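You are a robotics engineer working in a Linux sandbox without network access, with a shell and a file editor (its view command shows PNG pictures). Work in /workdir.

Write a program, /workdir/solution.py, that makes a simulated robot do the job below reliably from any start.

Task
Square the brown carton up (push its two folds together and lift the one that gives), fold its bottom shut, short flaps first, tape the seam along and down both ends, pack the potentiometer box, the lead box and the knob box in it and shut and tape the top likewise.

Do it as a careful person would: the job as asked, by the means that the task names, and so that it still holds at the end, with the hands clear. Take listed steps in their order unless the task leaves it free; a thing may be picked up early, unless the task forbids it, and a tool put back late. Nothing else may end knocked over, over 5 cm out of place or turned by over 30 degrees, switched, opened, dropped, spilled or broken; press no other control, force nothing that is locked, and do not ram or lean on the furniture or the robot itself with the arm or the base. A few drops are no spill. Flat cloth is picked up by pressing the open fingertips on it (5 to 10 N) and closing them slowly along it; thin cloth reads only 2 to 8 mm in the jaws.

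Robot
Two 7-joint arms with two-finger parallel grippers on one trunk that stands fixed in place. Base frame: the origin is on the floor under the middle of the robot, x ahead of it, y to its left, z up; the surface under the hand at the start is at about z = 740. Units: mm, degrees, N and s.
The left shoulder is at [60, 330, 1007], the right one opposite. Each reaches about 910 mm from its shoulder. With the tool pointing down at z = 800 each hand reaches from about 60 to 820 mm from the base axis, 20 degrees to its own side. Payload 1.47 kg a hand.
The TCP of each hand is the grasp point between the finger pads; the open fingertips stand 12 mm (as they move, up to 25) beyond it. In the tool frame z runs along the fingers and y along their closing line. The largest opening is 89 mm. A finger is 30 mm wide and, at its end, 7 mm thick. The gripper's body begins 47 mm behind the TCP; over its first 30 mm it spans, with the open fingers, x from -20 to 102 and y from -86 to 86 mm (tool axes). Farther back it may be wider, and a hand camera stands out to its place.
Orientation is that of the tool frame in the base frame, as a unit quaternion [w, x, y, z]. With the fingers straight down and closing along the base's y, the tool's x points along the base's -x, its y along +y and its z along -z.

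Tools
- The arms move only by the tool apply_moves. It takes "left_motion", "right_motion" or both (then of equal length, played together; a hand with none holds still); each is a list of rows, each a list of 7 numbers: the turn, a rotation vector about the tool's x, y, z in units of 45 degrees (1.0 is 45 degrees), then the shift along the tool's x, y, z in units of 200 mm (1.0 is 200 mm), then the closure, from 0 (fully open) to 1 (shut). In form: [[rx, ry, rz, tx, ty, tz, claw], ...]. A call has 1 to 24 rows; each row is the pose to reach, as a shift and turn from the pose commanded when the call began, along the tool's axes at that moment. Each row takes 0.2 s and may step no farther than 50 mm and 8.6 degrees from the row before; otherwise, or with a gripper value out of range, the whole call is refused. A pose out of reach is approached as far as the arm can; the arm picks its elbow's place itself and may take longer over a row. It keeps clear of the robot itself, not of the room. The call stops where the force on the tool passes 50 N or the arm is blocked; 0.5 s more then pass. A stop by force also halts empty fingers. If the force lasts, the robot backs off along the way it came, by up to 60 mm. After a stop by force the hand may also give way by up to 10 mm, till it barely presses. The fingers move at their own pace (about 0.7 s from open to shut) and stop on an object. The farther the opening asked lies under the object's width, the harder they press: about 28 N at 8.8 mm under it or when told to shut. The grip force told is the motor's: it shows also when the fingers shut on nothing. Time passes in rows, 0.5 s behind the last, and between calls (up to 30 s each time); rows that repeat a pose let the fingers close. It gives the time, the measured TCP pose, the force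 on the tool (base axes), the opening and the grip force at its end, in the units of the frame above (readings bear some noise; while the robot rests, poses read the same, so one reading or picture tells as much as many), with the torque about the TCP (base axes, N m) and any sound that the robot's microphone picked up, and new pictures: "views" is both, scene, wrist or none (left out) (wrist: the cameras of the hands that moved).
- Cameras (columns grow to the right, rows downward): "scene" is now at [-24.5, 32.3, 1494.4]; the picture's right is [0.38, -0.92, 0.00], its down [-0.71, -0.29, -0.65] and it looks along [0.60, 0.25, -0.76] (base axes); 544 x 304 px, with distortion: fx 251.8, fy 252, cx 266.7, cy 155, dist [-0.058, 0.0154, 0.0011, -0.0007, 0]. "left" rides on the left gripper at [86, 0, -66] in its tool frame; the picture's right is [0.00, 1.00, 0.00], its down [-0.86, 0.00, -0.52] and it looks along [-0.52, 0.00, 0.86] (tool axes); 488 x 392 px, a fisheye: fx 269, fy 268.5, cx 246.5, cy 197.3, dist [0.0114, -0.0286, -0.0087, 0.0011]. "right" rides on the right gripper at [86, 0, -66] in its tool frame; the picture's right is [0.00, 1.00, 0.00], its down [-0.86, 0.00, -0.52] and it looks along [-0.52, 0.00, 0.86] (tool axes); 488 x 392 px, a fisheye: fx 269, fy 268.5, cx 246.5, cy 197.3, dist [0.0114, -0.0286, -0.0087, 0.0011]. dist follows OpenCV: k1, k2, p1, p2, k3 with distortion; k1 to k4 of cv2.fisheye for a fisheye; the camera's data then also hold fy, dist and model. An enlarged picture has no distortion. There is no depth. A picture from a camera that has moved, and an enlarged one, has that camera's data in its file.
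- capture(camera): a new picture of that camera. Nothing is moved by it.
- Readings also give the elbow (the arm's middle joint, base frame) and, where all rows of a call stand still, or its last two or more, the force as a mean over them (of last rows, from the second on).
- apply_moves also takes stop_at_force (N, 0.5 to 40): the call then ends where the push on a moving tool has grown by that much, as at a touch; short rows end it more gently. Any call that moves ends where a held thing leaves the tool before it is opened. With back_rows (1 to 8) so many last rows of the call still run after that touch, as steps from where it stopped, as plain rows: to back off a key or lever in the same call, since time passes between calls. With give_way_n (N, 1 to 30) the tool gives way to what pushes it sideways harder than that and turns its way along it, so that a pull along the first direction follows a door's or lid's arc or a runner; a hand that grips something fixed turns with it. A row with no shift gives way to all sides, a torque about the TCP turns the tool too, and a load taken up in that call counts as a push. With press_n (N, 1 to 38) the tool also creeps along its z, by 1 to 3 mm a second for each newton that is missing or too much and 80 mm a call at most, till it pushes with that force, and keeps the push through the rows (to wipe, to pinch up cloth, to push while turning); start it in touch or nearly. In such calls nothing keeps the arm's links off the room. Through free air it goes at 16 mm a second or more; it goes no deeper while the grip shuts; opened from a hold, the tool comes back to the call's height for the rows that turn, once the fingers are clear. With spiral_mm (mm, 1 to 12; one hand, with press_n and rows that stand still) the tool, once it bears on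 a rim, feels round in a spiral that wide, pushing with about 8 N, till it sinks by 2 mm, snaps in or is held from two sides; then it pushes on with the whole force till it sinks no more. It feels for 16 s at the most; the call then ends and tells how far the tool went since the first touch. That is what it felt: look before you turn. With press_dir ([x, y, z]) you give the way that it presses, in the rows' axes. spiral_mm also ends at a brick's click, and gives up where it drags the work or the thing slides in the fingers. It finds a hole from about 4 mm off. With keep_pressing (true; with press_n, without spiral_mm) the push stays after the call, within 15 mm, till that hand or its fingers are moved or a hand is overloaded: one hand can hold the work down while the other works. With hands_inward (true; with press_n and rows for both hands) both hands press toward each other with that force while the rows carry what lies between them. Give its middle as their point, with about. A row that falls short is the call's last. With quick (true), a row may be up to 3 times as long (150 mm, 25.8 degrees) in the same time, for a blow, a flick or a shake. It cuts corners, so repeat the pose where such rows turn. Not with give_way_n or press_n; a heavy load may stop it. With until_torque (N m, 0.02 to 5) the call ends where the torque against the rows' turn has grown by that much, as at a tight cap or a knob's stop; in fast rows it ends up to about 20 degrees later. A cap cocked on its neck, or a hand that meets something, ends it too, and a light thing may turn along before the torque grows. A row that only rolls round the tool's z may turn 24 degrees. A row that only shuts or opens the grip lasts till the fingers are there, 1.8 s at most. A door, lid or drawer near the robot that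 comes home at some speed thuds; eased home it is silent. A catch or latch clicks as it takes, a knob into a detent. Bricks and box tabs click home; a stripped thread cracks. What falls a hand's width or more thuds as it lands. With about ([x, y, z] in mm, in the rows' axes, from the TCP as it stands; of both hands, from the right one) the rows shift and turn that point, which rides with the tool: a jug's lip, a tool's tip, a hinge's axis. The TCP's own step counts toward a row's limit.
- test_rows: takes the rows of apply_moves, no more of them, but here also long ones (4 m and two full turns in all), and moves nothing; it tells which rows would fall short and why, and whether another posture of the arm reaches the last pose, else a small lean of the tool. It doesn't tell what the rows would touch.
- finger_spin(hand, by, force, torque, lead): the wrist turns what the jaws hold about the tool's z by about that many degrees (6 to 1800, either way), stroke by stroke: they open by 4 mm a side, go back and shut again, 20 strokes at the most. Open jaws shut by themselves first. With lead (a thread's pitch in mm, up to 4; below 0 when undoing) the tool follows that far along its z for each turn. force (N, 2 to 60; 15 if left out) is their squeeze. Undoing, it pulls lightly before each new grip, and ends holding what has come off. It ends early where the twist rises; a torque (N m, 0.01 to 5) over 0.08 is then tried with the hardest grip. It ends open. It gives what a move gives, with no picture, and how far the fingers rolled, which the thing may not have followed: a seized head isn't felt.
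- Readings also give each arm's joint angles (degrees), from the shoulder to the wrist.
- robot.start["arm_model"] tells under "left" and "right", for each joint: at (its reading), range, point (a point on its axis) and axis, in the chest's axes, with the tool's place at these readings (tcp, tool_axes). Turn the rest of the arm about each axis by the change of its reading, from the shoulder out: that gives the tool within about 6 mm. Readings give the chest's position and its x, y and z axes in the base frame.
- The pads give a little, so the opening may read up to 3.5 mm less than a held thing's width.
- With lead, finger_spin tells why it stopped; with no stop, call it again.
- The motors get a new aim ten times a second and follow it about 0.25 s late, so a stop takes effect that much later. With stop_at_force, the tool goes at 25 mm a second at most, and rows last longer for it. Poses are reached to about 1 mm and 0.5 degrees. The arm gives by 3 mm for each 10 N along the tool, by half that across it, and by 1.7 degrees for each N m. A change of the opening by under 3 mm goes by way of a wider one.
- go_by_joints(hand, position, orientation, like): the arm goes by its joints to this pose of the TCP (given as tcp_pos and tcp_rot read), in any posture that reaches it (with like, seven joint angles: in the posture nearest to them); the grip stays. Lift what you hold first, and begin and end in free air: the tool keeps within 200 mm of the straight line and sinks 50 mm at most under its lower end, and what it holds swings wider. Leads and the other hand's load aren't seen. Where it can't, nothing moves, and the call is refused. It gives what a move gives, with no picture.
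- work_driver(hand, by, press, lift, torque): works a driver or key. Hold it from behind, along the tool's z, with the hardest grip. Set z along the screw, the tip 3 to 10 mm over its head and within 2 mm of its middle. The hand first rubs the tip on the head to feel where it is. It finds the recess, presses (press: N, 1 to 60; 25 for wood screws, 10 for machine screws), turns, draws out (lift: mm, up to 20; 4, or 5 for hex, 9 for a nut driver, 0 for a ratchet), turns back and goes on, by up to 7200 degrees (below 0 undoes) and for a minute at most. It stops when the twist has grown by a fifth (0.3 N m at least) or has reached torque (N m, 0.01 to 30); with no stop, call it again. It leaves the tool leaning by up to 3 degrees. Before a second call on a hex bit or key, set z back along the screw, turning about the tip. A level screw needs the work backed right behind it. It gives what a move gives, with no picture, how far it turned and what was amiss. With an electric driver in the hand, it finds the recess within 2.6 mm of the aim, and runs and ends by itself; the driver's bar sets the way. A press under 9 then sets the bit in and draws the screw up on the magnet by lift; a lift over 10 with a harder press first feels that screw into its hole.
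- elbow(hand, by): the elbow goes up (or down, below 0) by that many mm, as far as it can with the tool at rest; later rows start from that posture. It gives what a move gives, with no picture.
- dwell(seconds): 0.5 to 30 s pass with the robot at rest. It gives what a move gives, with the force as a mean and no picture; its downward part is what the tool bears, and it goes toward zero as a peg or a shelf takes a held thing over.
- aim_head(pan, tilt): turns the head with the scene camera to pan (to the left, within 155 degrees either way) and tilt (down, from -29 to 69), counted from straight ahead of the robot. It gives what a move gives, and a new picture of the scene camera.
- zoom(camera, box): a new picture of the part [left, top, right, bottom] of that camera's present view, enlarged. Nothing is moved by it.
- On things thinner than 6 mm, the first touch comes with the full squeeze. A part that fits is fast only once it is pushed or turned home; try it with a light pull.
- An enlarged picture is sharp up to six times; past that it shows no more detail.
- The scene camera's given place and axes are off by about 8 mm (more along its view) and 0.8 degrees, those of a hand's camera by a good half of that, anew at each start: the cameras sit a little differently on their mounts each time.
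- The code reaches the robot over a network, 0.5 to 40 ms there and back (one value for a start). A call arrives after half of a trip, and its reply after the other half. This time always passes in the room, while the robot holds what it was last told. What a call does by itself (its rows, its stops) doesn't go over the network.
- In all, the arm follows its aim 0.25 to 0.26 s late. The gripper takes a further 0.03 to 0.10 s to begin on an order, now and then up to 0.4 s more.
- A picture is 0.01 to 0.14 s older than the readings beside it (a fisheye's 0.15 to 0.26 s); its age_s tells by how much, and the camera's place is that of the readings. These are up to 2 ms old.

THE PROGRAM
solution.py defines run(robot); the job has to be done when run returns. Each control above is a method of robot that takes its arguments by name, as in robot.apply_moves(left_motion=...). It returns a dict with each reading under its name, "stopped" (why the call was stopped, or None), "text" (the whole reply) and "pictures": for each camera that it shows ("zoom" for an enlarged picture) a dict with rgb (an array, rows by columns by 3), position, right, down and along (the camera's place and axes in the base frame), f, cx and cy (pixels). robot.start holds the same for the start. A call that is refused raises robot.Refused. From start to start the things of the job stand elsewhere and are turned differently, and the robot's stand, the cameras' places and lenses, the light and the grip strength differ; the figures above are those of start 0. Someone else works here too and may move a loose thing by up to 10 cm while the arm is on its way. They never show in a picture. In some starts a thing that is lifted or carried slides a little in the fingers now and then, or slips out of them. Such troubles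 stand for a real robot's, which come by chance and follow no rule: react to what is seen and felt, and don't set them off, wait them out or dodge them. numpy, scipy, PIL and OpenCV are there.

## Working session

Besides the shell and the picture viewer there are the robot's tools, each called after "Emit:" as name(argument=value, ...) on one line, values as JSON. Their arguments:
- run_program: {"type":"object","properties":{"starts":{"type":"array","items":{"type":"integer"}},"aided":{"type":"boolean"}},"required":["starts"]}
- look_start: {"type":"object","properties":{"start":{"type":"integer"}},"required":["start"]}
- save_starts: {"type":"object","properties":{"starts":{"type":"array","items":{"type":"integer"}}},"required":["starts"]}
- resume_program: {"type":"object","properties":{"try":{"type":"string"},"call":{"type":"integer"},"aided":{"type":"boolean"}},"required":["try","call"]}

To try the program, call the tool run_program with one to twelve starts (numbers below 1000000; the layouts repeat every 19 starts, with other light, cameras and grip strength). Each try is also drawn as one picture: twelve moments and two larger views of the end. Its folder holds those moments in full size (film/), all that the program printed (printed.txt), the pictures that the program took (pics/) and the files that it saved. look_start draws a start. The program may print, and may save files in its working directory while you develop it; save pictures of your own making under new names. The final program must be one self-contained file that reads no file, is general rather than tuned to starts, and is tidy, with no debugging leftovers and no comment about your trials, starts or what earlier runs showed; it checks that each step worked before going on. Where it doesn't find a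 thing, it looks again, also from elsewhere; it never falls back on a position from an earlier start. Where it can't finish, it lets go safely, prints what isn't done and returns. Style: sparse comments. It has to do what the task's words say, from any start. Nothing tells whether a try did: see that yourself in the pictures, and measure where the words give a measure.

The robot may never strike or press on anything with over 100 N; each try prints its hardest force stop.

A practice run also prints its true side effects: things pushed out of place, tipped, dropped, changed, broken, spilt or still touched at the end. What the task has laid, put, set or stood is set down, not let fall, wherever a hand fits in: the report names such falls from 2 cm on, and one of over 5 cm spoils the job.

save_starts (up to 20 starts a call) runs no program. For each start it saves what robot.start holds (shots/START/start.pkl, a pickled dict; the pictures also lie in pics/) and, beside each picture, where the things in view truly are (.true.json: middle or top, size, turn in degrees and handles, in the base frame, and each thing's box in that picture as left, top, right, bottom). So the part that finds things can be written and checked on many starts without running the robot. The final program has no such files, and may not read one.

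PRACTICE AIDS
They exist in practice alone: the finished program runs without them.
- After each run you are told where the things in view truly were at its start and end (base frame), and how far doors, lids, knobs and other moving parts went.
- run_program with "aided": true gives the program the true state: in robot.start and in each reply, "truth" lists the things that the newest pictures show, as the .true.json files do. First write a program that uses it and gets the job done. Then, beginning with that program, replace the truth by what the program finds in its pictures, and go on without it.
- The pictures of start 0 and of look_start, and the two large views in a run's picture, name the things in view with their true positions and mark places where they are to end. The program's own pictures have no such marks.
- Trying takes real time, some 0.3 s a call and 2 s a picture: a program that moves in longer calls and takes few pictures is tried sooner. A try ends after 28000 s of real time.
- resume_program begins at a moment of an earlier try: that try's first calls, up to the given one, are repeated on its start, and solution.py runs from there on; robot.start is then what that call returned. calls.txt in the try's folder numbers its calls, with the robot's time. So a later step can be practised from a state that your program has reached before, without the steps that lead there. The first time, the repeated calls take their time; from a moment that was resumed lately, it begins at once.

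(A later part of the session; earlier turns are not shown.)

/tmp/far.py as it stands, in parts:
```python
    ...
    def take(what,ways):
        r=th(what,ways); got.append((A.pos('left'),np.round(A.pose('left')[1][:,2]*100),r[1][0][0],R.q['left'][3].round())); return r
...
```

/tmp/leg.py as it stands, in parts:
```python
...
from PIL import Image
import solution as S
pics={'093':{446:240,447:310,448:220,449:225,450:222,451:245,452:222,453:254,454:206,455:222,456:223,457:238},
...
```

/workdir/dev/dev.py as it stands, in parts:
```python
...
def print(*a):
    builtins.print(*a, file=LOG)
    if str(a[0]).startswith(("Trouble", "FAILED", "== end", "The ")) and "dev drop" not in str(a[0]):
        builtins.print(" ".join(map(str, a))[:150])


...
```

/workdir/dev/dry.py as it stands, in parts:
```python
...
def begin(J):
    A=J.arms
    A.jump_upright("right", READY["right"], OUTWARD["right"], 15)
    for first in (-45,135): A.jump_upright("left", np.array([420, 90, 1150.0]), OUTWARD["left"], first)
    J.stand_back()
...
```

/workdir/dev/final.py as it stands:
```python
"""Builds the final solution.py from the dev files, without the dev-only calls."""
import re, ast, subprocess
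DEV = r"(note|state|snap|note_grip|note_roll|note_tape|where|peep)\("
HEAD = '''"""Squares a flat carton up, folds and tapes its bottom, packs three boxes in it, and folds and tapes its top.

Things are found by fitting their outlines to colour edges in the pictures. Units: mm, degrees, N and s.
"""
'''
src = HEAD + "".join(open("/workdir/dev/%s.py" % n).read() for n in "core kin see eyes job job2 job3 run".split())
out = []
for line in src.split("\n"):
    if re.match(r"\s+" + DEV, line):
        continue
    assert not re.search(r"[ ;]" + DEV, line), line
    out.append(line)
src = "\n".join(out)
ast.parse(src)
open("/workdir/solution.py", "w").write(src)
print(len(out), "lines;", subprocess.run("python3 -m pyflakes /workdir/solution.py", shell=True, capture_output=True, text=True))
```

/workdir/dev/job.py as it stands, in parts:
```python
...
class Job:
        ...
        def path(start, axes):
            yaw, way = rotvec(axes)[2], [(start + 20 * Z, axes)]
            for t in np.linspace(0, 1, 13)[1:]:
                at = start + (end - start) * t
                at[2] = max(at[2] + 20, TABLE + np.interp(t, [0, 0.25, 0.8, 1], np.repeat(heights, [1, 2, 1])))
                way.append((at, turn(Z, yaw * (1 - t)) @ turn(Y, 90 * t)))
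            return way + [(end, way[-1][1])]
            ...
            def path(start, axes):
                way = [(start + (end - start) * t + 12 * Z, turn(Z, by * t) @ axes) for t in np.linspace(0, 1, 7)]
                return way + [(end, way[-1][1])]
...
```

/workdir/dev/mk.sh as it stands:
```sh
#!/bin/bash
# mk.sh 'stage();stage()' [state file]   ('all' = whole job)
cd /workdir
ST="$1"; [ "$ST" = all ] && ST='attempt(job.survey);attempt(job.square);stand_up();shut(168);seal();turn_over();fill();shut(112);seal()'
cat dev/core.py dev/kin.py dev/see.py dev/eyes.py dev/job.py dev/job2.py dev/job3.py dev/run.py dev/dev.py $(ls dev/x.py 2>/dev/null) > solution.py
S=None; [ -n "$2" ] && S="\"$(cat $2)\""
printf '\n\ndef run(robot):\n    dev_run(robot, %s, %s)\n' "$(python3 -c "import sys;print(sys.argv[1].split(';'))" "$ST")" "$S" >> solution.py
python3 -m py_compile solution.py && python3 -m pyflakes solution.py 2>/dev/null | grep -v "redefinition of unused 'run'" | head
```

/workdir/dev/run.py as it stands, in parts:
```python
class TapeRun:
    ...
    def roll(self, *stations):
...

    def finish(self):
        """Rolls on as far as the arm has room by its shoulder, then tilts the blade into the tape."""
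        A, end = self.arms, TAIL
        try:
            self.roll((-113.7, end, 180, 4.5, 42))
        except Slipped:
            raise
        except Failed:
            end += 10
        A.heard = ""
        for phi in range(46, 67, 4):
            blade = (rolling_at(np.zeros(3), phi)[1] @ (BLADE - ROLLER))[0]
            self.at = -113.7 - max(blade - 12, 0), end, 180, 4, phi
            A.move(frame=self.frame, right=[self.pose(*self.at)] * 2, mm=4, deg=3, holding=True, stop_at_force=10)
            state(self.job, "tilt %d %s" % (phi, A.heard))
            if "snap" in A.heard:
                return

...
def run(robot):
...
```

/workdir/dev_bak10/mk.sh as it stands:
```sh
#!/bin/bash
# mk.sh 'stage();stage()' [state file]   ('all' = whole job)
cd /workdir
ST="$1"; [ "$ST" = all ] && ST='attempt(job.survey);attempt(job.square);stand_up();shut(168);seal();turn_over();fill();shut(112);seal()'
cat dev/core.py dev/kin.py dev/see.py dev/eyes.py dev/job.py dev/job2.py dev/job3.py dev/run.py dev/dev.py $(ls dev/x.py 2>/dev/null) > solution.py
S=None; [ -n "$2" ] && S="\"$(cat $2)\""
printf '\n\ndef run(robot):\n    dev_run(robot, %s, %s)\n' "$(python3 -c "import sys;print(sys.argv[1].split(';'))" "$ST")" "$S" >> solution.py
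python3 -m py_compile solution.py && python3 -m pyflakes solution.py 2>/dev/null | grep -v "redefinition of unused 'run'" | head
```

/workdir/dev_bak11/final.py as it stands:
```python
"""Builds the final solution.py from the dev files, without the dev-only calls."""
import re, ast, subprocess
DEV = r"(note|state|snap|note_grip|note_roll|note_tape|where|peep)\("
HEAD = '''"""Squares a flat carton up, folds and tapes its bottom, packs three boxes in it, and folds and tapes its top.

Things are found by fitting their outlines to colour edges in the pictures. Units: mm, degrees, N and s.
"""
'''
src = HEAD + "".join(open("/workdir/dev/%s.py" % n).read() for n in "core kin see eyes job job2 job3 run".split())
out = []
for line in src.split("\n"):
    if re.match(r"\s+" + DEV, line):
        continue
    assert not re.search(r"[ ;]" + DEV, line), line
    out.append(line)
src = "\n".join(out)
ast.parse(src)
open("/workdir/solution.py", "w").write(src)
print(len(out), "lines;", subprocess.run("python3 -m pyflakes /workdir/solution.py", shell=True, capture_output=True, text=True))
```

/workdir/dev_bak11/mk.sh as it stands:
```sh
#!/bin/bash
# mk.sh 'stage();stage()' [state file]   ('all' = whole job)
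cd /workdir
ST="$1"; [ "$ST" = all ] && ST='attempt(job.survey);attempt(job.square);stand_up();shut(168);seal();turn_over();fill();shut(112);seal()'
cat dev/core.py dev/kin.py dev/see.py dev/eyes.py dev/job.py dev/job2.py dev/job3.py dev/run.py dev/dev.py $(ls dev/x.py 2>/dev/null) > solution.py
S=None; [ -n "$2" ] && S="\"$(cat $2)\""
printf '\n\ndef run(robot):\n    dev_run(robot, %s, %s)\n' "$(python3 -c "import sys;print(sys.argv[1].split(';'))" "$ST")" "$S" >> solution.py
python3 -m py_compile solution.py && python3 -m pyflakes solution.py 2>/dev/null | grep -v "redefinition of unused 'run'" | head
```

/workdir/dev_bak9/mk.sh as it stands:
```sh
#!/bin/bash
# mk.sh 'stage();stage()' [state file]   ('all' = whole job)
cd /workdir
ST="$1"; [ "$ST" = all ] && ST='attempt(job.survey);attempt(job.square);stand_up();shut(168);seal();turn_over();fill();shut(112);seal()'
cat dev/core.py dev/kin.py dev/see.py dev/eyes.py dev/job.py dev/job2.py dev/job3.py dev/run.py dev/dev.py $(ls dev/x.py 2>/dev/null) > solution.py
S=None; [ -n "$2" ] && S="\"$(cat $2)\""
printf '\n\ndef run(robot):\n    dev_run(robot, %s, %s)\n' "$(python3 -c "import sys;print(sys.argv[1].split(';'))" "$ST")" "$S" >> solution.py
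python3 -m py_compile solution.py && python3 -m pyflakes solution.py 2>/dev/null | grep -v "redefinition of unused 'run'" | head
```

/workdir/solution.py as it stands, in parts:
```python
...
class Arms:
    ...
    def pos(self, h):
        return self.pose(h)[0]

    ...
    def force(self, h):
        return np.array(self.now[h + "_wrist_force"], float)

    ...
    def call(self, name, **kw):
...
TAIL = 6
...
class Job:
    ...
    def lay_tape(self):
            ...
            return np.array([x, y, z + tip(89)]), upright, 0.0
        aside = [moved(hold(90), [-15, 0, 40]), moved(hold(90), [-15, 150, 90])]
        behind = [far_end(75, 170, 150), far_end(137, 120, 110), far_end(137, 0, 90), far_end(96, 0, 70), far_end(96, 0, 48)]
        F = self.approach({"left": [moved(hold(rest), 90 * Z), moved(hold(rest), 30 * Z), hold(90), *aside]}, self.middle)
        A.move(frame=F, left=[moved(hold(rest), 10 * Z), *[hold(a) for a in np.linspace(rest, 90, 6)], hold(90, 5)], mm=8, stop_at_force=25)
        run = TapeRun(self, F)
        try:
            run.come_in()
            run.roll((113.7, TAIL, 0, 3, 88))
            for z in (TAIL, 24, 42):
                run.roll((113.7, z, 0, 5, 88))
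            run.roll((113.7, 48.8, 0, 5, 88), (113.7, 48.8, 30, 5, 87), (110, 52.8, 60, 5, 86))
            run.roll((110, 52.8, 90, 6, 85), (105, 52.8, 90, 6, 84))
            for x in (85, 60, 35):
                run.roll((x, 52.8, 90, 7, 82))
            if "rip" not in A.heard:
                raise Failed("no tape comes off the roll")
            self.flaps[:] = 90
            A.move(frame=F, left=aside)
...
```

```bash
cd /workdir; sed -n 55,91p dev/dev.py; sed -n 123,135p dev/dev.py; head -20 dev/x.py; grep -n "note_roll" -B4 -A3 dev/job*.py dev/run.py | head -40; diff -r dev dev_bak11 -x __pycache__ && echo "dev = bak11"
```

```text
def dev_run(robot, stages, saved=None):
    import pickle, base64, zlib, traceback
    job = Job(robot)
    job.count = count = [0]
    call = job.arms.call
    def counted(name, **kw):
        count[0] += 1
        return call(name, **kw)
    job.arms.call = counted
    match = job.eyes.match
    def matched(pic, hue, model, *a, **kw):
        v, share = match(pic, hue, model, *a, **kw); job.eyes.share = share
        cv2.imwrite("fit_%03d.png" % count[0], overlay(pic, placed(model, v))[..., ::-1])
        return v, share
    job.eyes.match = matched
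    if saved:
        d = pickle.loads(zlib.decompress(base64.b64decode(saved)))
        count[0] = d["count"]
        job.__dict__.update(d["job"]); job.eyes.__dict__.update(d["eyes"]); job.arms.__dict__.update(d["arms"])
    def save(name):
        whole = {"scene": {**{k: v for k, v in job.eyes.whole["scene"].items() if k != "tint"}, "rgb": np.zeros_like(job.eyes.whole["scene"]["rgb"])}} if job.eyes.whole else {}
        d = dict(count=count[0], job={k: v for k, v in job.__dict__.items() if k not in ("arms", "eyes", "save", "count", "grip_gun", "grip_box")},
                 eyes=dict(error=job.eyes.error, table=job.eyes.table, whole=whole), arms=dict(cmd=job.arms.cmd, claw=job.arms.claw))
        open("state_%s.txt" % name, "w").write(base64.b64encode(zlib.compress(pickle.dumps(d))).decode())
        print("== %s: call %d t=%.0f" % (name, count[0], job.arms.now["clock"]))
    job.save = save
    try:
        for stage in stages:
            save("%d_%s" % (stages.index(stage) + 4 * (stage == "seal()" and job.middle < 100), re.sub(r"\W+|attempt|job", "", stage)))
            eval(stage if re.search(r"\(job[,)]", stage) else "job." + stage, globals(), dict(job=job))
        save("end")
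    except Exception:
        print('FAILED', [l.strip() for l in traceback.format_exc().split('\n') if ', in ' in l][-4:], traceback.format_exc().strip().split('\n')[-1][:300])
        state(job, "failed"); print(job.arms.joints("left"), job.arms.joints("right"))
        job.arms.call("capture", camera="scene")


def note_roll(job, x, z, facing, felt, offset, free):
    A = job.arms
    print("    roll %.0f %.0f felt %.1f off %s F %s L %s %s" % (x, z, felt, np.round(offset[::2], 1), np.round(A.force("right") - free).astype(int), np.round(A.force("left")).astype(int), " ".join(re.findall(r"heard: (.*)", A.now["text"]))[:30]))


def setm(job):
    job.eyes.look(); job.middle, job.flaps = ON_BOTTOM, np.array([0, 0, -41., -39]); job.see_standing()


def packs(job):
    for name, slots in zip(BOXES, ((36,), (-38, 36), (0, 36, -38))):
        job.attempt(job.pack, name, slots, tries=5)


def lost(job):
    job.astray = True; job.clearing = np.array([max(job.clearing[0], 550), -270, 0.0]); job.arms.sync(); job.eyes.look()
    job.arms.claw = {h: closure(job.arms.width(h)) for h in HANDS}


def drops(job):
    """dev: lets the gun go at random rows of its way out, three times a seal"""
    rng = np.random.default_rng(int(abs(job.gun[0] * 100)) + 1)
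    S = dict(left=0, rows=None, middle=None)
dev/run.py-31-        for _ in range(12):
dev/run.py-32-            A.move(frame=self.frame, right=[self.pose(*s) for s in (*stations, self.at)], mm=5, deg=3, holding=True, stop_at_force=20)
dev/run.py-33-            force, stations = (A.force("right") - self.free) @ self.frame[1], [self.at]
dev/run.py-34-            felt, contact = force @ n, math.degrees(math.atan2(force[2], force[0]))
dev/run.py:35:            note_roll(self.job, x, z, facing, felt, self.offset, self.free)
dev/run.py-36-            # a push that lags behind the face's normal means that the roller isn't round the edge yet
dev/run.py-37-            if z > 43 and (x > 100 and force[0] > 3.5 and facing - contact > 35 or x < -100 and force[2] > 2.5 and facing - contact > 22):
dev/run.py-38-                self.offset += 3 * turn(Y, -contact - 20) @ Z
dev = bak11
```

```bash
cd /workdir; mv dev/x.py dev/old/x_edgetest.py
cat > dev/x.py <<'E'


def note_roll(job, x, z, facing, felt, offset, free):
    A = job.arms
    print("    [%d] roll %.0f %.0f felt %.1f off %s F %s T %s L %s tcp %s %s" % (job.count[0], x, z, felt, np.round(offset[::2], 1), np.round(A.force("right") - free, 1), A.now["right_wrist_torque"], np.round(A.force("left"), 1), A.pos("right"), " ".join(re.findall(r"heard: (.*)", A.now["text"]))[:30]))
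    if facing == 0 and x > 100 and felt > 1.2:
        A.call("capture", camera="right")
E
bash dev/mk.sh 'attempt(job.survey);attempt(job.square);stand_up();shut(168);attempt(job.tape, tries=1)'
```

```text
(no output)
```

Emit:
run_program(starts=[436,446,447,448,455], aided=true)

```text
start 436: the program ran to its end; ended at 450 s after 256 calls; force stops 0; side effects: none; picture: runs/094_start436/film.png
truly, at the start (base frame, mm): brown carton middle [576.0, 62.0, 742.0], turned -87.0 degrees; potentiometer box middle [616.0, 397.0, 760.0], turned 94.0 degrees; brown carton inside top [531.0, 60.0, 818.0], turned -87.0 degrees; lead box middle [715.0, 262.0, 760.0], turned 34.0 degrees; knob box middle [782.0, 390.0, 760.0], turned -137.0 degrees; brown carton back bottom flap middle [494.0, -92.0, 751.0], turned to 0.0 degrees (shut 90.0, open 0.0); brown carton front bottom flap middle [487.0, 57.0, 742.0], turned to 0.0 degrees (shut 90.0, open 0.0); brown carton back wall middle [583.0, -88.0, 751.0], turned to 178.0 degrees (shut 90.0, open 0.0); brown carton left bottom flap middle [489.0, 93.0, 748.0], turned to 0.0 degrees (shut 90.0, open 0.0); brown carton left wall middle [574.0, 97.0, 748.0], turned to 2.0 degrees (shut 90.0, open 0.0); brown carton back top flap middle [672.0, -83.0, 751.0], turned to 0.0 degrees (shut 90.0, open 0.0); brown carton front top flap middle [664.0, 66.0, 742.0], turned to 0.0 degrees (shut 90.0, open 0.0); brown carton left top flap middle [659.0, 101.0, 748.0], turned to 0.0 degrees (shut 90.0, open 0.0)
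truly, at the end (base frame, mm): brown carton middle [524.0, -46.0, 866.0], turned 1.0 degrees; potentiometer box middle [616.0, 397.0, 760.0], turned 94.0 degrees; brown carton inside top [522.0, 31.0, 911.0], turned 1.0 degrees; lead box middle [715.0, 262.0, 760.0], turned 34.0 degrees; knob box middle [782.0, 390.0, 760.0], turned -137.0 degrees; brown carton back bottom flap middle [527.0, 70.0, 917.0], turned to 90.3 degrees (shut 90.0, open 0.0); brown carton left bottom flap middle [451.0, 28.0, 912.0], turned to 91.3 degrees (shut 90.0, open 0.0); brown carton back wall middle [526.0, 108.0, 866.0], turned to 92.6 degrees (shut 90.0, open 0.0); brown carton front bottom flap middle [523.0, -7.0, 917.0], turned to 90.3 degrees (shut 90.0, open 0.0); brown carton right bottom flap middle [599.0, 35.0, 906.0], turned to 100.3 degrees (shut 90.0, open 0.0); brown carton left wall middle [413.0, 29.0, 866.0], turned to 87.4 degrees (shut 90.0, open 0.0)
truly, parts that move: brown carton back bottom flap turns from 90 (shut) to 0 (open) degrees: 0 at the start, 0 to 90.5 on the way, 90.3 at the end; brown carton front bottom flap turns from 90 (shut) to 0 (open) degrees: 0 at the start, 0 to 90.4 on the way, 90.3 at the end; brown carton back wall turns from 90 (shut) to 0 (open) degrees: 178 at the start, 45 to 178 on the way, 92.6 at the end; brown carton left bottom flap turns from 90 (shut) to 0 (open) degrees: 0 at the start, 0 to 158.2 on the way, 91.3 at the end; brown carton left wall turns from 90 (shut) to 0 (open) degrees: 2 at the start, 2 to 135 on the way, 87.4 at the end; brown carton back top flap turns from 90 (shut) to 0 (open) degrees: 0 at the start, -0.2 to 1.5 on the way, 0 at the end; brown carton front top flap turns from 90 (shut) to 0 (open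) degrees: 0 at the start, 0 to 1.6 on the way, 1.2 at the end; brown carton left top flap turns from 90 (shut) to 0 (open) degrees: 0 at the start, 0 to 0.1 on the way, 0.1 at the end
Trouble: a move was stopped: stopped (right hand): the held thing left the tool; the commanded pose is now the measured one
== end: call 256 t=450

start 446: the program ran to its end; ended at 433 s after 245 calls; force stops 0; side effects: none; picture: runs/094_start446/film.png
truly, at the start (base frame, mm): brown carton middle [593.0, 0.0, 742.0], turned -87.0 degrees; potentiometer box middle [491.0, 197.0, 760.0], turned -95.0 degrees; brown carton inside top [548.0, -2.0, 818.0], turned -87.0 degrees; lead box middle [598.0, 328.0, 760.0], turned -76.0 degrees; knob box middle [718.0, 244.0, 760.0], turned -130.0 degrees; brown carton front bottom flap middle [504.0, -4.0, 742.0], turned to 0.0 degrees (shut 90.0, open 0.0); brown carton left bottom flap middle [506.0, 31.0, 748.0], turned to 0.0 degrees (shut 90.0, open 0.0); brown carton back bottom flap middle [511.0, -154.0, 751.0], turned to 0.0 degrees (shut 90.0, open 0.0); brown carton left wall middle [591.0, 35.0, 748.0], turned to 2.0 degrees (shut 90.0, open 0.0); brown carton back wall middle [600.0, -150.0, 751.0], turned to 178.0 degrees (shut 90.0, open 0.0); brown carton left top flap middle [676.0, 39.0, 748.0], turned to 0.0 degrees (shut 90.0, open 0.0); brown carton front top flap middle [682.0, 4.0, 742.0], turned to 0.0 degrees (shut 90.0, open 0.0); brown carton back top flap middle [688.0, -146.0, 751.0], turned to 0.0 degrees (shut 90.0, open 0.0); red tape gun middle [591.0, -337.0, 769.0], turned 24.0 degrees
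truly, at the end (base frame, mm): brown carton middle [508.0, -53.0, 866.0], turned 0.0 degrees; potentiometer box middle [485.0, 207.0, 760.0], turned -99.0 degrees; brown carton inside top [507.0, 24.0, 911.0], turned 0.0 degrees; lead box middle [598.0, 328.0, 760.0], turned -76.0 degrees; knob box middle [718.0, 244.0, 760.0], turned -130.0 degrees; brown carton back bottom flap middle [514.0, 63.0, 917.0], turned to 90.3 degrees (shut 90.0, open 0.0); brown carton left bottom flap middle [437.0, 22.0, 912.0], turned to 91.8 degrees (shut 90.0, open 0.0); brown carton back wall middle [513.0, 101.0, 866.0], turned to 92.6 degrees (shut 90.0, open 0.0); brown carton front bottom flap middle [507.0, -14.0, 917.0], turned to 90.3 degrees (shut 90.0, open 0.0); brown carton right bottom flap middle [585.0, 26.0, 906.0], turned to 100.3 degrees (shut 90.0, open 0.0); brown carton left wall middle [399.0, 24.0, 866.0], turned to 87.4 degrees (shut 90.0, open 0.0)
truly, parts that move: brown carton front bottom flap turns from 90 (shut) to 0 (open) degrees: 0 at the start, 0 to 90.4 on the way, 90.3 at the end; brown carton left bottom flap turns from 90 (shut) to 0 (open) degrees: 0 at the start, 0 to 158.8 on the way, 91.8 at the end; brown carton back bottom flap turns from 90 (shut) to 0 (open) degrees: 0 at the start, 0 to 90.4 on the way, 90.3 at the end; brown carton left wall turns from 90 (shut) to 0 (open) degrees: 2 at the start, 2 to 135 on the way, 87.4 at the end; brown carton back wall turns from 90 (shut) to 0 (open) degrees: 178 at the start, 45 to 178 on the way, 92.6 at the end; brown carton left top flap turns from 90 (shut) to 0 (open) degrees: 0 at the start, 0 to 1.1 on the way, 0.9 at the end; brown carton front top flap turns from 90 (shut) to 0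 (open) degrees: 0 at the start, -1.2 to 1.5 on the way, 1.1 at the end; brown carton back top flap turns from 90 (shut) to 0 (open) degrees: 0 at the start, -0.8 to 0.8 on the way, -0.1 at the end
== end: call 245 t=433

start 447: the program ran to its end; ended at 402 s after 227 calls; force stops 0; side effects: none; picture: runs/094_start447/film.png
truly, at the start (base frame, mm): brown carton middle [618.0, 37.0, 742.0], turned -90.0 degrees; potentiometer box middle [498.0, 227.0, 760.0], turned -33.0 degrees; brown carton inside top [573.0, 37.0, 818.0], turned -90.0 degrees; lead box middle [629.0, 357.0, 760.0], turned -179.0 degrees; knob box middle [728.0, 223.0, 760.0], turned -123.0 degrees; brown carton back bottom flap middle [529.0, -113.0, 751.0], turned to 0.0 degrees (shut 90.0, open 0.0); brown carton front bottom flap middle [529.0, 37.0, 742.0], turned to 0.0 degrees (shut 90.0, open 0.0); brown carton left bottom flap middle [533.0, 73.0, 748.0], turned to 0.0 degrees (shut 90.0, open 0.0); brown carton back wall middle [618.0, -113.0, 751.0], turned to 178.0 degrees (shut 90.0, open 0.0); brown carton left wall middle [618.0, 72.0, 748.0], turned to 2.0 degrees (shut 90.0, open 0.0); brown carton left top flap middle [703.0, 72.0, 748.0], turned to 0.0 degrees (shut 90.0, open 0.0); brown carton back top flap middle [707.0, -113.0, 751.0], turned to 0.0 degrees (shut 90.0, open 0.0)
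truly, at the end (base frame, mm): brown carton middle [521.0, -50.0, 866.0], turned 2.0 degrees; potentiometer box middle [498.0, 227.0, 760.0], turned -33.0 degrees; brown carton inside top [519.0, 26.0, 911.0], turned 2.0 degrees; lead box middle [629.0, 357.0, 760.0], turned -179.0 degrees; knob box middle [728.0, 223.0, 760.0], turned -123.0 degrees; brown carton back bottom flap middle [523.0, 65.0, 917.0], turned to 90.3 degrees (shut 90.0, open 0.0); brown carton left bottom flap middle [448.0, 23.0, 912.0], turned to 91.9 degrees (shut 90.0, open 0.0); brown carton back wall middle [522.0, 103.0, 866.0], turned to 92.0 degrees (shut 90.0, open 0.0); brown carton front bottom flap middle [520.0, -12.0, 917.0], turned to 90.4 degrees (shut 90.0, open 0.0); brown carton right bottom flap middle [595.0, 30.0, 906.0], turned to 100.2 degrees (shut 90.0, open 0.0); brown carton left wall middle [409.0, 23.0, 866.0], turned to 88.0 degrees (shut 90.0, open 0.0)
truly, parts that move: brown carton back bottom flap turns from 90 (shut) to 0 (open) degrees: 0 at the start, 0 to 90.5 on the way, 90.3 at the end; brown carton front bottom flap turns from 90 (shut) to 0 (open) degrees: 0 at the start, 0 to 90.4 on the way, 90.4 at the end; brown carton left bottom flap turns from 90 (shut) to 0 (open) degrees: 0 at the start, 0 to 159.1 on the way, 91.9 at the end; brown carton back wall turns from 90 (shut) to 0 (open) degrees: 178 at the start, 45 to 178 on the way, 92 at the end; brown carton left wall turns from 90 (shut) to 0 (open) degrees: 2 at the start, 2 to 135 on the way, 88 at the end; brown carton left top flap turns from 90 (shut) to 0 (open) degrees: 0 at the start, 0 to 0 on the way, -0 at the end; brown carton back top flap turns from 90 (shut) to 0 (open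) degrees: 0 at the start, 0 to 1.3 on the way, 0.3 at the end; brown carton front top flap turns from 90 (shut) to 0 (open) degrees: 0 at the start, 0 to 1.4 on the way, 1 at the end
== end: call 227 t=402

start 448: the program ran to its end; ended at 403 s after 232 calls; force stops 0; side effects: none; picture: runs/094_start448/film.png
truly, at the start (base frame, mm): potentiometer box middle [377.0, 364.0, 760.0], turned 142.0 degrees; brown carton inside top [468.0, 68.0, 818.0], turned -120.0 degrees; lead box middle [531.0, 295.0, 760.0], turned -89.0 degrees; knob box middle [639.0, 256.0, 760.0], turned 141.0 degrees; brown carton back wall middle [431.0, -84.0, 751.0], turned to 178.0 degrees (shut 90.0, open 0.0); brown carton left wall middle [524.0, 75.0, 748.0], turned to 2.0 degrees (shut 90.0, open 0.0); brown carton back bottom flap middle [354.0, -40.0, 751.0], turned to 0.0 degrees (shut 90.0, open 0.0); brown carton front bottom flap middle [430.0, 90.0, 742.0], turned to 0.0 degrees (shut 90.0, open 0.0); brown carton back top flap middle [508.0, -129.0, 751.0], turned to 0.0 degrees (shut 90.0, open 0.0); brown carton left bottom flap middle [451.0, 118.0, 748.0], turned to 0.0 degrees (shut 90.0, open 0.0); brown carton front top flap middle [583.0, 0.0, 742.0], turned to 0.0 degrees (shut 90.0, open 0.0); brown carton left top flap middle [597.0, 33.0, 748.0], turned to 0.0 degrees (shut 90.0, open 0.0); brown carton right bottom flap middle [340.0, -72.0, 744.0], turned to -0.0 degrees (shut 90.0, open 0.0); carton leaflet middle [808.0, -40.0, 873.0], turned -99.0 degrees
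truly, at the end (base frame, mm): brown carton middle [509.0, -44.0, 866.0], turned 0.0 degrees; potentiometer box middle [377.0, 364.0, 760.0], turned 142.0 degrees; brown carton inside top [509.0, 32.0, 911.0], turned 0.0 degrees; lead box middle [531.0, 295.0, 760.0], turned -89.0 degrees; knob box middle [639.0, 256.0, 760.0], turned 141.0 degrees; brown carton back bottom flap middle [514.0, 71.0, 917.0], turned to 90.4 degrees (shut 90.0, open 0.0); brown carton left bottom flap middle [438.0, 31.0, 911.0], turned to 92.8 degrees (shut 90.0, open 0.0); brown carton back wall middle [514.0, 109.0, 866.0], turned to 91.9 degrees (shut 90.0, open 0.0); brown carton front bottom flap middle [509.0, -6.0, 917.0], turned to 90.4 degrees (shut 90.0, open 0.0); brown carton right bottom flap middle [586.0, 34.0, 906.0], turned to 100.2 degrees (shut 90.0, open 0.0); brown carton left wall middle [400.0, 33.0, 866.0], turned to 88.1 degrees (shut 90.0, open 0.0)
truly, parts that move: brown carton back wall turns from 90 (shut) to 0 (open) degrees: 178 at the start, 45 to 178 on the way, 91.9 at the end; brown carton left wall turns from 90 (shut) to 0 (open) degrees: 2 at the start, 2 to 135 on the way, 88.1 at the end; brown carton back bottom flap turns from 90 (shut) to 0 (open) degrees: 0 at the start, 0 to 90.6 on the way, 90.4 at the end; brown carton front bottom flap turns from 90 (shut) to 0 (open) degrees: 0 at the start, 0 to 90.4 on the way, 90.4 at the end; brown carton back top flap turns from 90 (shut) to 0 (open) degrees: 0 at the start, -0.4 to 0.8 on the way, -0.2 at the end; brown carton left bottom flap turns from 90 (shut) to 0 (open) degrees: 0 at the start, 0 to 160.5 on the way, 92.8 at the end; brown carton front top flap turns from 90 (shut) to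 0 (open) degrees: 0 at the start, -0.8 to 1.4 on the way, 1.2 at the end; brown carton left top flap turns from 90 (shut) to 0 (open) degrees: 0 at the start, 0 to 0 on the way, -0 at the end
== end: call 232 t=403

start 455: the program ran to its end; ended at 409 s after 234 calls; force stops 0; side effects: none; picture: runs/094_start455/film.png
truly, at the start (base frame, mm): brown carton middle [576.0, 62.0, 742.0], turned -87.0 degrees; potentiometer box middle [616.0, 397.0, 760.0], turned 94.0 degrees; brown carton inside top [531.0, 60.0, 818.0], turned -87.0 degrees; lead box middle [715.0, 262.0, 760.0], turned 34.0 degrees; knob box middle [782.0, 390.0, 760.0], turned -137.0 degrees; brown carton back bottom flap middle [494.0, -92.0, 751.0], turned to 0.0 degrees (shut 90.0, open 0.0); brown carton back wall middle [583.0, -88.0, 751.0], turned to 178.0 degrees (shut 90.0, open 0.0); brown carton front bottom flap middle [487.0, 57.0, 742.0], turned to 0.0 degrees (shut 90.0, open 0.0); brown carton left bottom flap middle [489.0, 93.0, 748.0], turned to 0.0 degrees (shut 90.0, open 0.0); brown carton left wall middle [574.0, 97.0, 748.0], turned to 2.0 degrees (shut 90.0, open 0.0); brown carton back top flap middle [672.0, -83.0, 751.0], turned to 0.0 degrees (shut 90.0, open 0.0); brown carton front top flap middle [664.0, 66.0, 742.0], turned to 0.0 degrees (shut 90.0, open 0.0); brown carton left top flap middle [659.0, 101.0, 748.0], turned to 0.0 degrees (shut 90.0, open 0.0); red tape gun middle [704.0, -380.0, 769.0], turned 29.0 degrees
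truly, at the end (base frame, mm): brown carton middle [520.0, -44.0, 866.0], turned 0.0 degrees; potentiometer box middle [616.0, 397.0, 760.0], turned 94.0 degrees; brown carton inside top [519.0, 33.0, 911.0], turned 0.0 degrees; lead box middle [715.0, 262.0, 760.0], turned 34.0 degrees; knob box middle [782.0, 390.0, 760.0], turned -137.0 degrees; brown carton back bottom flap middle [525.0, 72.0, 917.0], turned to 90.4 degrees (shut 90.0, open 0.0); brown carton left bottom flap middle [449.0, 31.0, 911.0], turned to 93.1 degrees (shut 90.0, open 0.0); brown carton back wall middle [525.0, 110.0, 866.0], turned to 92.5 degrees (shut 90.0, open 0.0); brown carton front bottom flap middle [520.0, -6.0, 917.0], turned to 90.4 degrees (shut 90.0, open 0.0); brown carton right bottom flap middle [597.0, 35.0, 906.0], turned to 100.6 degrees (shut 90.0, open 0.0); brown carton left wall middle [411.0, 32.0, 866.0], turned to 87.5 degrees (shut 90.0, open 0.0)
truly, parts that move: brown carton back bottom flap turns from 90 (shut) to 0 (open) degrees: 0 at the start, 0 to 90.6 on the way, 90.4 at the end; brown carton back wall turns from 90 (shut) to 0 (open) degrees: 178 at the start, 45 to 178 on the way, 92.5 at the end; brown carton front bottom flap turns from 90 (shut) to 0 (open) degrees: 0 at the start, 0 to 90.4 on the way, 90.4 at the end; brown carton left bottom flap turns from 90 (shut) to 0 (open) degrees: 0 at the start, 0 to 161 on the way, 93.1 at the end; brown carton left wall turns from 90 (shut) to 0 (open) degrees: 2 at the start, 2 to 135 on the way, 87.5 at the end; brown carton back top flap turns from 90 (shut) to 0 (open) degrees: 0 at the start, 0 to 1.3 on the way, 0.2 at the end; brown carton front top flap turns from 90 (shut) to 0 (open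) degrees: 0 at the start, 0 to 1.6 on the way, 1.2 at the end; brown carton left top flap turns from 90 (shut) to 0 (open) degrees: 0 at the start, 0 to 0 on the way, -0 at the end
== end: call 234 t=409
```

```bash
cd /workdir; for s in 436 446 447 448 455; do echo "== $s"; grep -E "roll 114 |tape at" runs/094_start$s/log.txt | cut -c1-170; ls runs/094_start$s/pics/*_left.png | tail -1; done
python3 - <<'E'
import re,glob,os
s=open('/tmp/leg.py').read()
a=s.index("pics={"); b=s.index("top=")
s=s[:a]+"K=lambda f:int(os.path.basename(f).split('_')[0])\npics={sys.argv[1]:{int(d.split('start')[1]):max(K(f) for f in glob.glob(d+'/pics/*_left.png')) for d in sorted(glob.glob('/workdir/runs/%s_start*'%sys.argv[1]))}}\n"+s[b:]
s=s.replace("import solution as S","import solution_092 as S")
open('/tmp/leg2.py','w').write(s)
E
sed -i 's/import solution as S/import solution_092 as S/' /tmp/leg.py; python3 /tmp/leg2.py 094
```

```text
== 436
    [197] roll 114 6 felt 2.3 off [0. 0.] F [ 2.3  0.9 -0.7] T [0.03, -0.45, -0.03] L [-0.1  0.   8.5] tcp [ 670.8   24.7 1074.5] 
    [199] roll 114 6 felt 3.9 off [-1.2  0. ] F [ 3.9 -0.2 -0.6] T [-0.06, -0.74, -0.08] L [-1.  -0.8  7.5] tcp [ 666.3   24.  1075.8] rip
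    [201] roll 114 24 felt 5.0 off [-3.2  0. ] F [ 5.  -0.6 -0.2] T [-0.06, -0.82, -0.1] L [-2.4 -0.4  7.7] tcp [ 664.    23.1 1094.8] 
    [203] roll 114 42 felt 6.3 off [-3.2  0. ] F [ 6.3  0.3 -1.5] T [-0.07, -0.82, -0.08] L [-3.  -0.4  8.1] tcp [ 664.1   22.8 1111.2] rip
tape at [114.   0.  16.] min 0.54 med 0.57 share 1.00
tape at [-102.    0.   53.] min 0.55 med 0.57 share 1.00
tape at [-114.    0.   16.] min 0.78 med 0.81 share 1.00
runs/094_start436/pics/254_left.png
== 446
    [189] roll 114 6 felt 1.3 off [0. 0.] F [ 1.3 -0.5 -0.4] T [-0.01, -0.49, -0.03] L [ 1.1 -0.8  7.5] tcp [ 660.4   15.1 1075.1] 
    [191] roll 114 6 felt 4.7 off [-3.  0.] F [ 4.7 -0.9 -0.1] T [-0.05, -0.92, -0.13] L [-3.   0.9  7.4] tcp [ 654.9   14.4 1076. ] rip
    [193] roll 114 24 felt 4.3 off [-3.5  0. ] F [ 4.3 -0.2 -0.5] T [-0.07, -0.88, -0.08] L [-2.2  0.5  7.9] tcp [ 654.7   14.6 1094.1] rip
    [195] roll 114 42 felt 4.6 off [-4.7  0. ] F [ 4.6 -0.6  1.1] T [-0.08, -0.93, -0.14] L [-2.8 -0.2  8. ] tcp [ 653.3   13.8 1112.5] rip
tape at [114.   0.  16.] min 0.55 med 0.58 share 1.00
tape at [-102.    0.   53.] min 0.55 med 0.56 share 1.00
tape at [-114.    0.   16.] min 0.79 med 0.82 share 1.00
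runs/094_start446/pics/246_left.png
== 447
    [171] roll 114 6 felt 3.8 off [0. 0.] F [ 3.8 -1.7  0.1] T [-0.07, -0.39, -0.05] L [0.3 0.1 8.6] tcp [ 671.2   21.  1081.5] 
    [173] roll 114 6 felt 3.6 off [1.4 0. ] F [ 3.6 -1.2  0.3] T [-0.06, -0.54, -0.03] L [-0.6 -0.2  8.5] tcp [ 668.8   20.7 1080.9] 
    [175] roll 114 24 felt 2.5 off [-1.1  0. ] F [ 2.5 -0.8 -0.2] T [-0.05, -0.69, -0.1] L [-1.7  0.1  8.3] tcp [ 666.1   20.7 1099.1] rip
    [177] roll 114 24 felt 4.6 off [-5.1  0. ] F [ 4.6 -0.3 -1. ] T [0.0, -1.01, -0.11] L [-4.3 -0.5  8.7] tcp [ 663.8   20.1 1100. ] 
    [179] roll 114 42 felt 5.5 off [-5.8  0. ] F [ 5.5 -2.   0.1] T [-0.09, -1.0, -0.09] L [-4.3  0.1  8.7] tcp [ 662.7   19.7 1117.8] rip
tape at [114.   0.  16.] min 0.51 med 0.54 share 1.00
tape at [-102.    0.   53.] min 0.53 med 0.58 share 1.00
tape at [-114.    0.   16.] min 0.75 med 0.79 share 1.00
runs/094_start447/pics/227_left.png
== 448
    [173] roll 114 6 felt 3.0 off [0. 0.] F [3.  0.4 0.5] T [-0.04, -0.45, -0.04] L [-0.5  0.4  9.2] tcp [ 659.9   24.5 1080.7] 
    [175] roll 114 6 felt 3.1 off [-0.  0.] F [3.1 0.7 1. ] T [-0.04, -0.61, -0.06] L [-0.3  0.6  8.8] tcp [ 656.8   24.2 1080. ] 
    [177] roll 114 6 felt 5.3 off [-3.4  0. ] F [ 5.3 -0.5  0.9] T [0.0, -0.93, -0.09] L [-1.1 -0.4  9.5] tcp [ 653.8   24.4 1080.2] rip
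    [179] roll 114 24 felt 4.9 off [-2.8  0. ] F [ 4.9 -0.2 -0.4] T [-0.08, -0.89, -0.09] L [-1.8  0.5  9.6] tcp [ 653.9   23.7 1098.9] rip
    [181] roll 114 42 felt 5.0 off [-3.  0.] F [ 5.  -0.2  0.7] T [-0.08, -0.84, -0.11] L [-1.9  1.   9.8] tcp [ 653.8   24.2 1115.9] rip
tape at [114.   0.  16.] min 0.51 med 0.54 share 1.00
tape at [-102.    0.   53.] min 0.56 med 0.59 share 1.00
tape at [-114.    0.   16.] min 0.60 med 0.63 share 1.00
runs/094_start448/pics/230_left.png
== 455
    [174] roll 114 6 felt 3.1 off [0. 0.] F [ 3.1 -0.9 -0.5] T [-0.07, -0.4, -0.05] L [-0.7  0.   8.3] tcp [ 670.7   26.6 1076.6] 
    [176] roll 114 6 felt 3.2 off [0.2 0. ] F [ 3.2 -0.5  1. ] T [-0.1, -0.53, -0.03] L [-1.2 -0.6  9.3] tcp [ 667.2   25.9 1076.5] 
    [178] roll 114 6 felt 4.1 off [-3.  0.] F [ 4.1 -1.1 -0.6] T [-0.06, -0.73, -0.06] L [-2.8 -0.4  8.6] tcp [ 664.7   26.  1077.4] rip
    [180] roll 114 24 felt 5.2 off [-4.5  0. ] F [ 5.2  0.  -1.2] T [-0.06, -0.9, -0.09] L [-2.9 -0.2  7.7] tcp [ 663.2   25.6 1094.9] rip
    [182] roll 114 42 felt 4.8 off [-4.2  0. ] F [ 4.8 -1.2  0.3] T [-0.07, -0.81, -0.07] L [-3.1 -0.1  7.1] tcp [ 663.4   26.2 1112.4] rip
tape at [114.   0.  16.] min 0.57 med 0.60 share 1.00
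tape at [-102.    0.   53.] min 0.53 med 0.57 share 1.00
tape at [-114.    0.   16.] min 0.84 med 0.85 share 1.00
runs/094_start455/pics/235_left.png
top 919.0
436 254 edge x 641.4 far leg mm 54
446 246 edge x 626.7 far leg mm 59
447 227 edge x 638.2 far leg mm 38
448 230 edge x 626.9 far leg mm 62
455 235 edge x 643.5 far leg mm 54
```

```bash
cd /workdir; f=$(grep -l "for z in (TAIL, 24, 42):" dev/job*.py dev/run.py); echo $f
python3 - "$f" <<'E'
import sys
p=sys.argv[1]; s=open(p).read()
old="""            run.roll((113.7, TAIL, 0, 3, 88))
            for z in (TAIL, 24, 42):
"""
new="""            run.begin()
            for z in (24, 42):
"""
assert s.count(old)==1; open(p,'w').write(s.replace(old,new))
p='/workdir/dev/run.py'; s=open(p).read()
old="""    def finish(self):
"""
new="""    def begin(self):
        \"\"\"Presses the roller on the far wall till the tape is heard to take.\"\"\"
        self.roll((113.7, TAIL, 0, 3, 88))
        for push in (5, 5, 5.5, 6):
            self.roll((113.7, TAIL, 0, push, 88))
            if "rip" in self.arms.heard:
                return

    def finish(self):
"""
assert s.count(old)==1; open(p,'w').write(s.replace(old,new))
E
mv dev/x.py dev/old/x_leg.py; python3 dev/final.py; diff solution.py solution_092.py; cp solution.py solution_095.py; cp -r dev dev_bak12
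```

```text
dev/job2.py
1728 lines; CompletedProcess(args='python3 -m pyflakes /workdir/solution.py', returncode=1, stdout='', stderr='
python3.13: No module named pyflakes\n')
1397,1398c1397,1398
<             run.begin()
<             for z in (24, 42):
---
>             run.roll((113.7, TAIL, 0, 3, 88))
>             for z in (TAIL, 24, 42):
1671,1678d1670
< 
<     def begin(self):
<         """Presses the roller on the far wall till the tape is heard to take."""
<         self.roll((113.7, TAIL, 0, 3, 88))
<         for push in (5, 5, 5.5, 6):
<             self.roll((113.7, TAIL, 0, push, 88))
<             if "rip" in self.arms.heard:
<                 return
```

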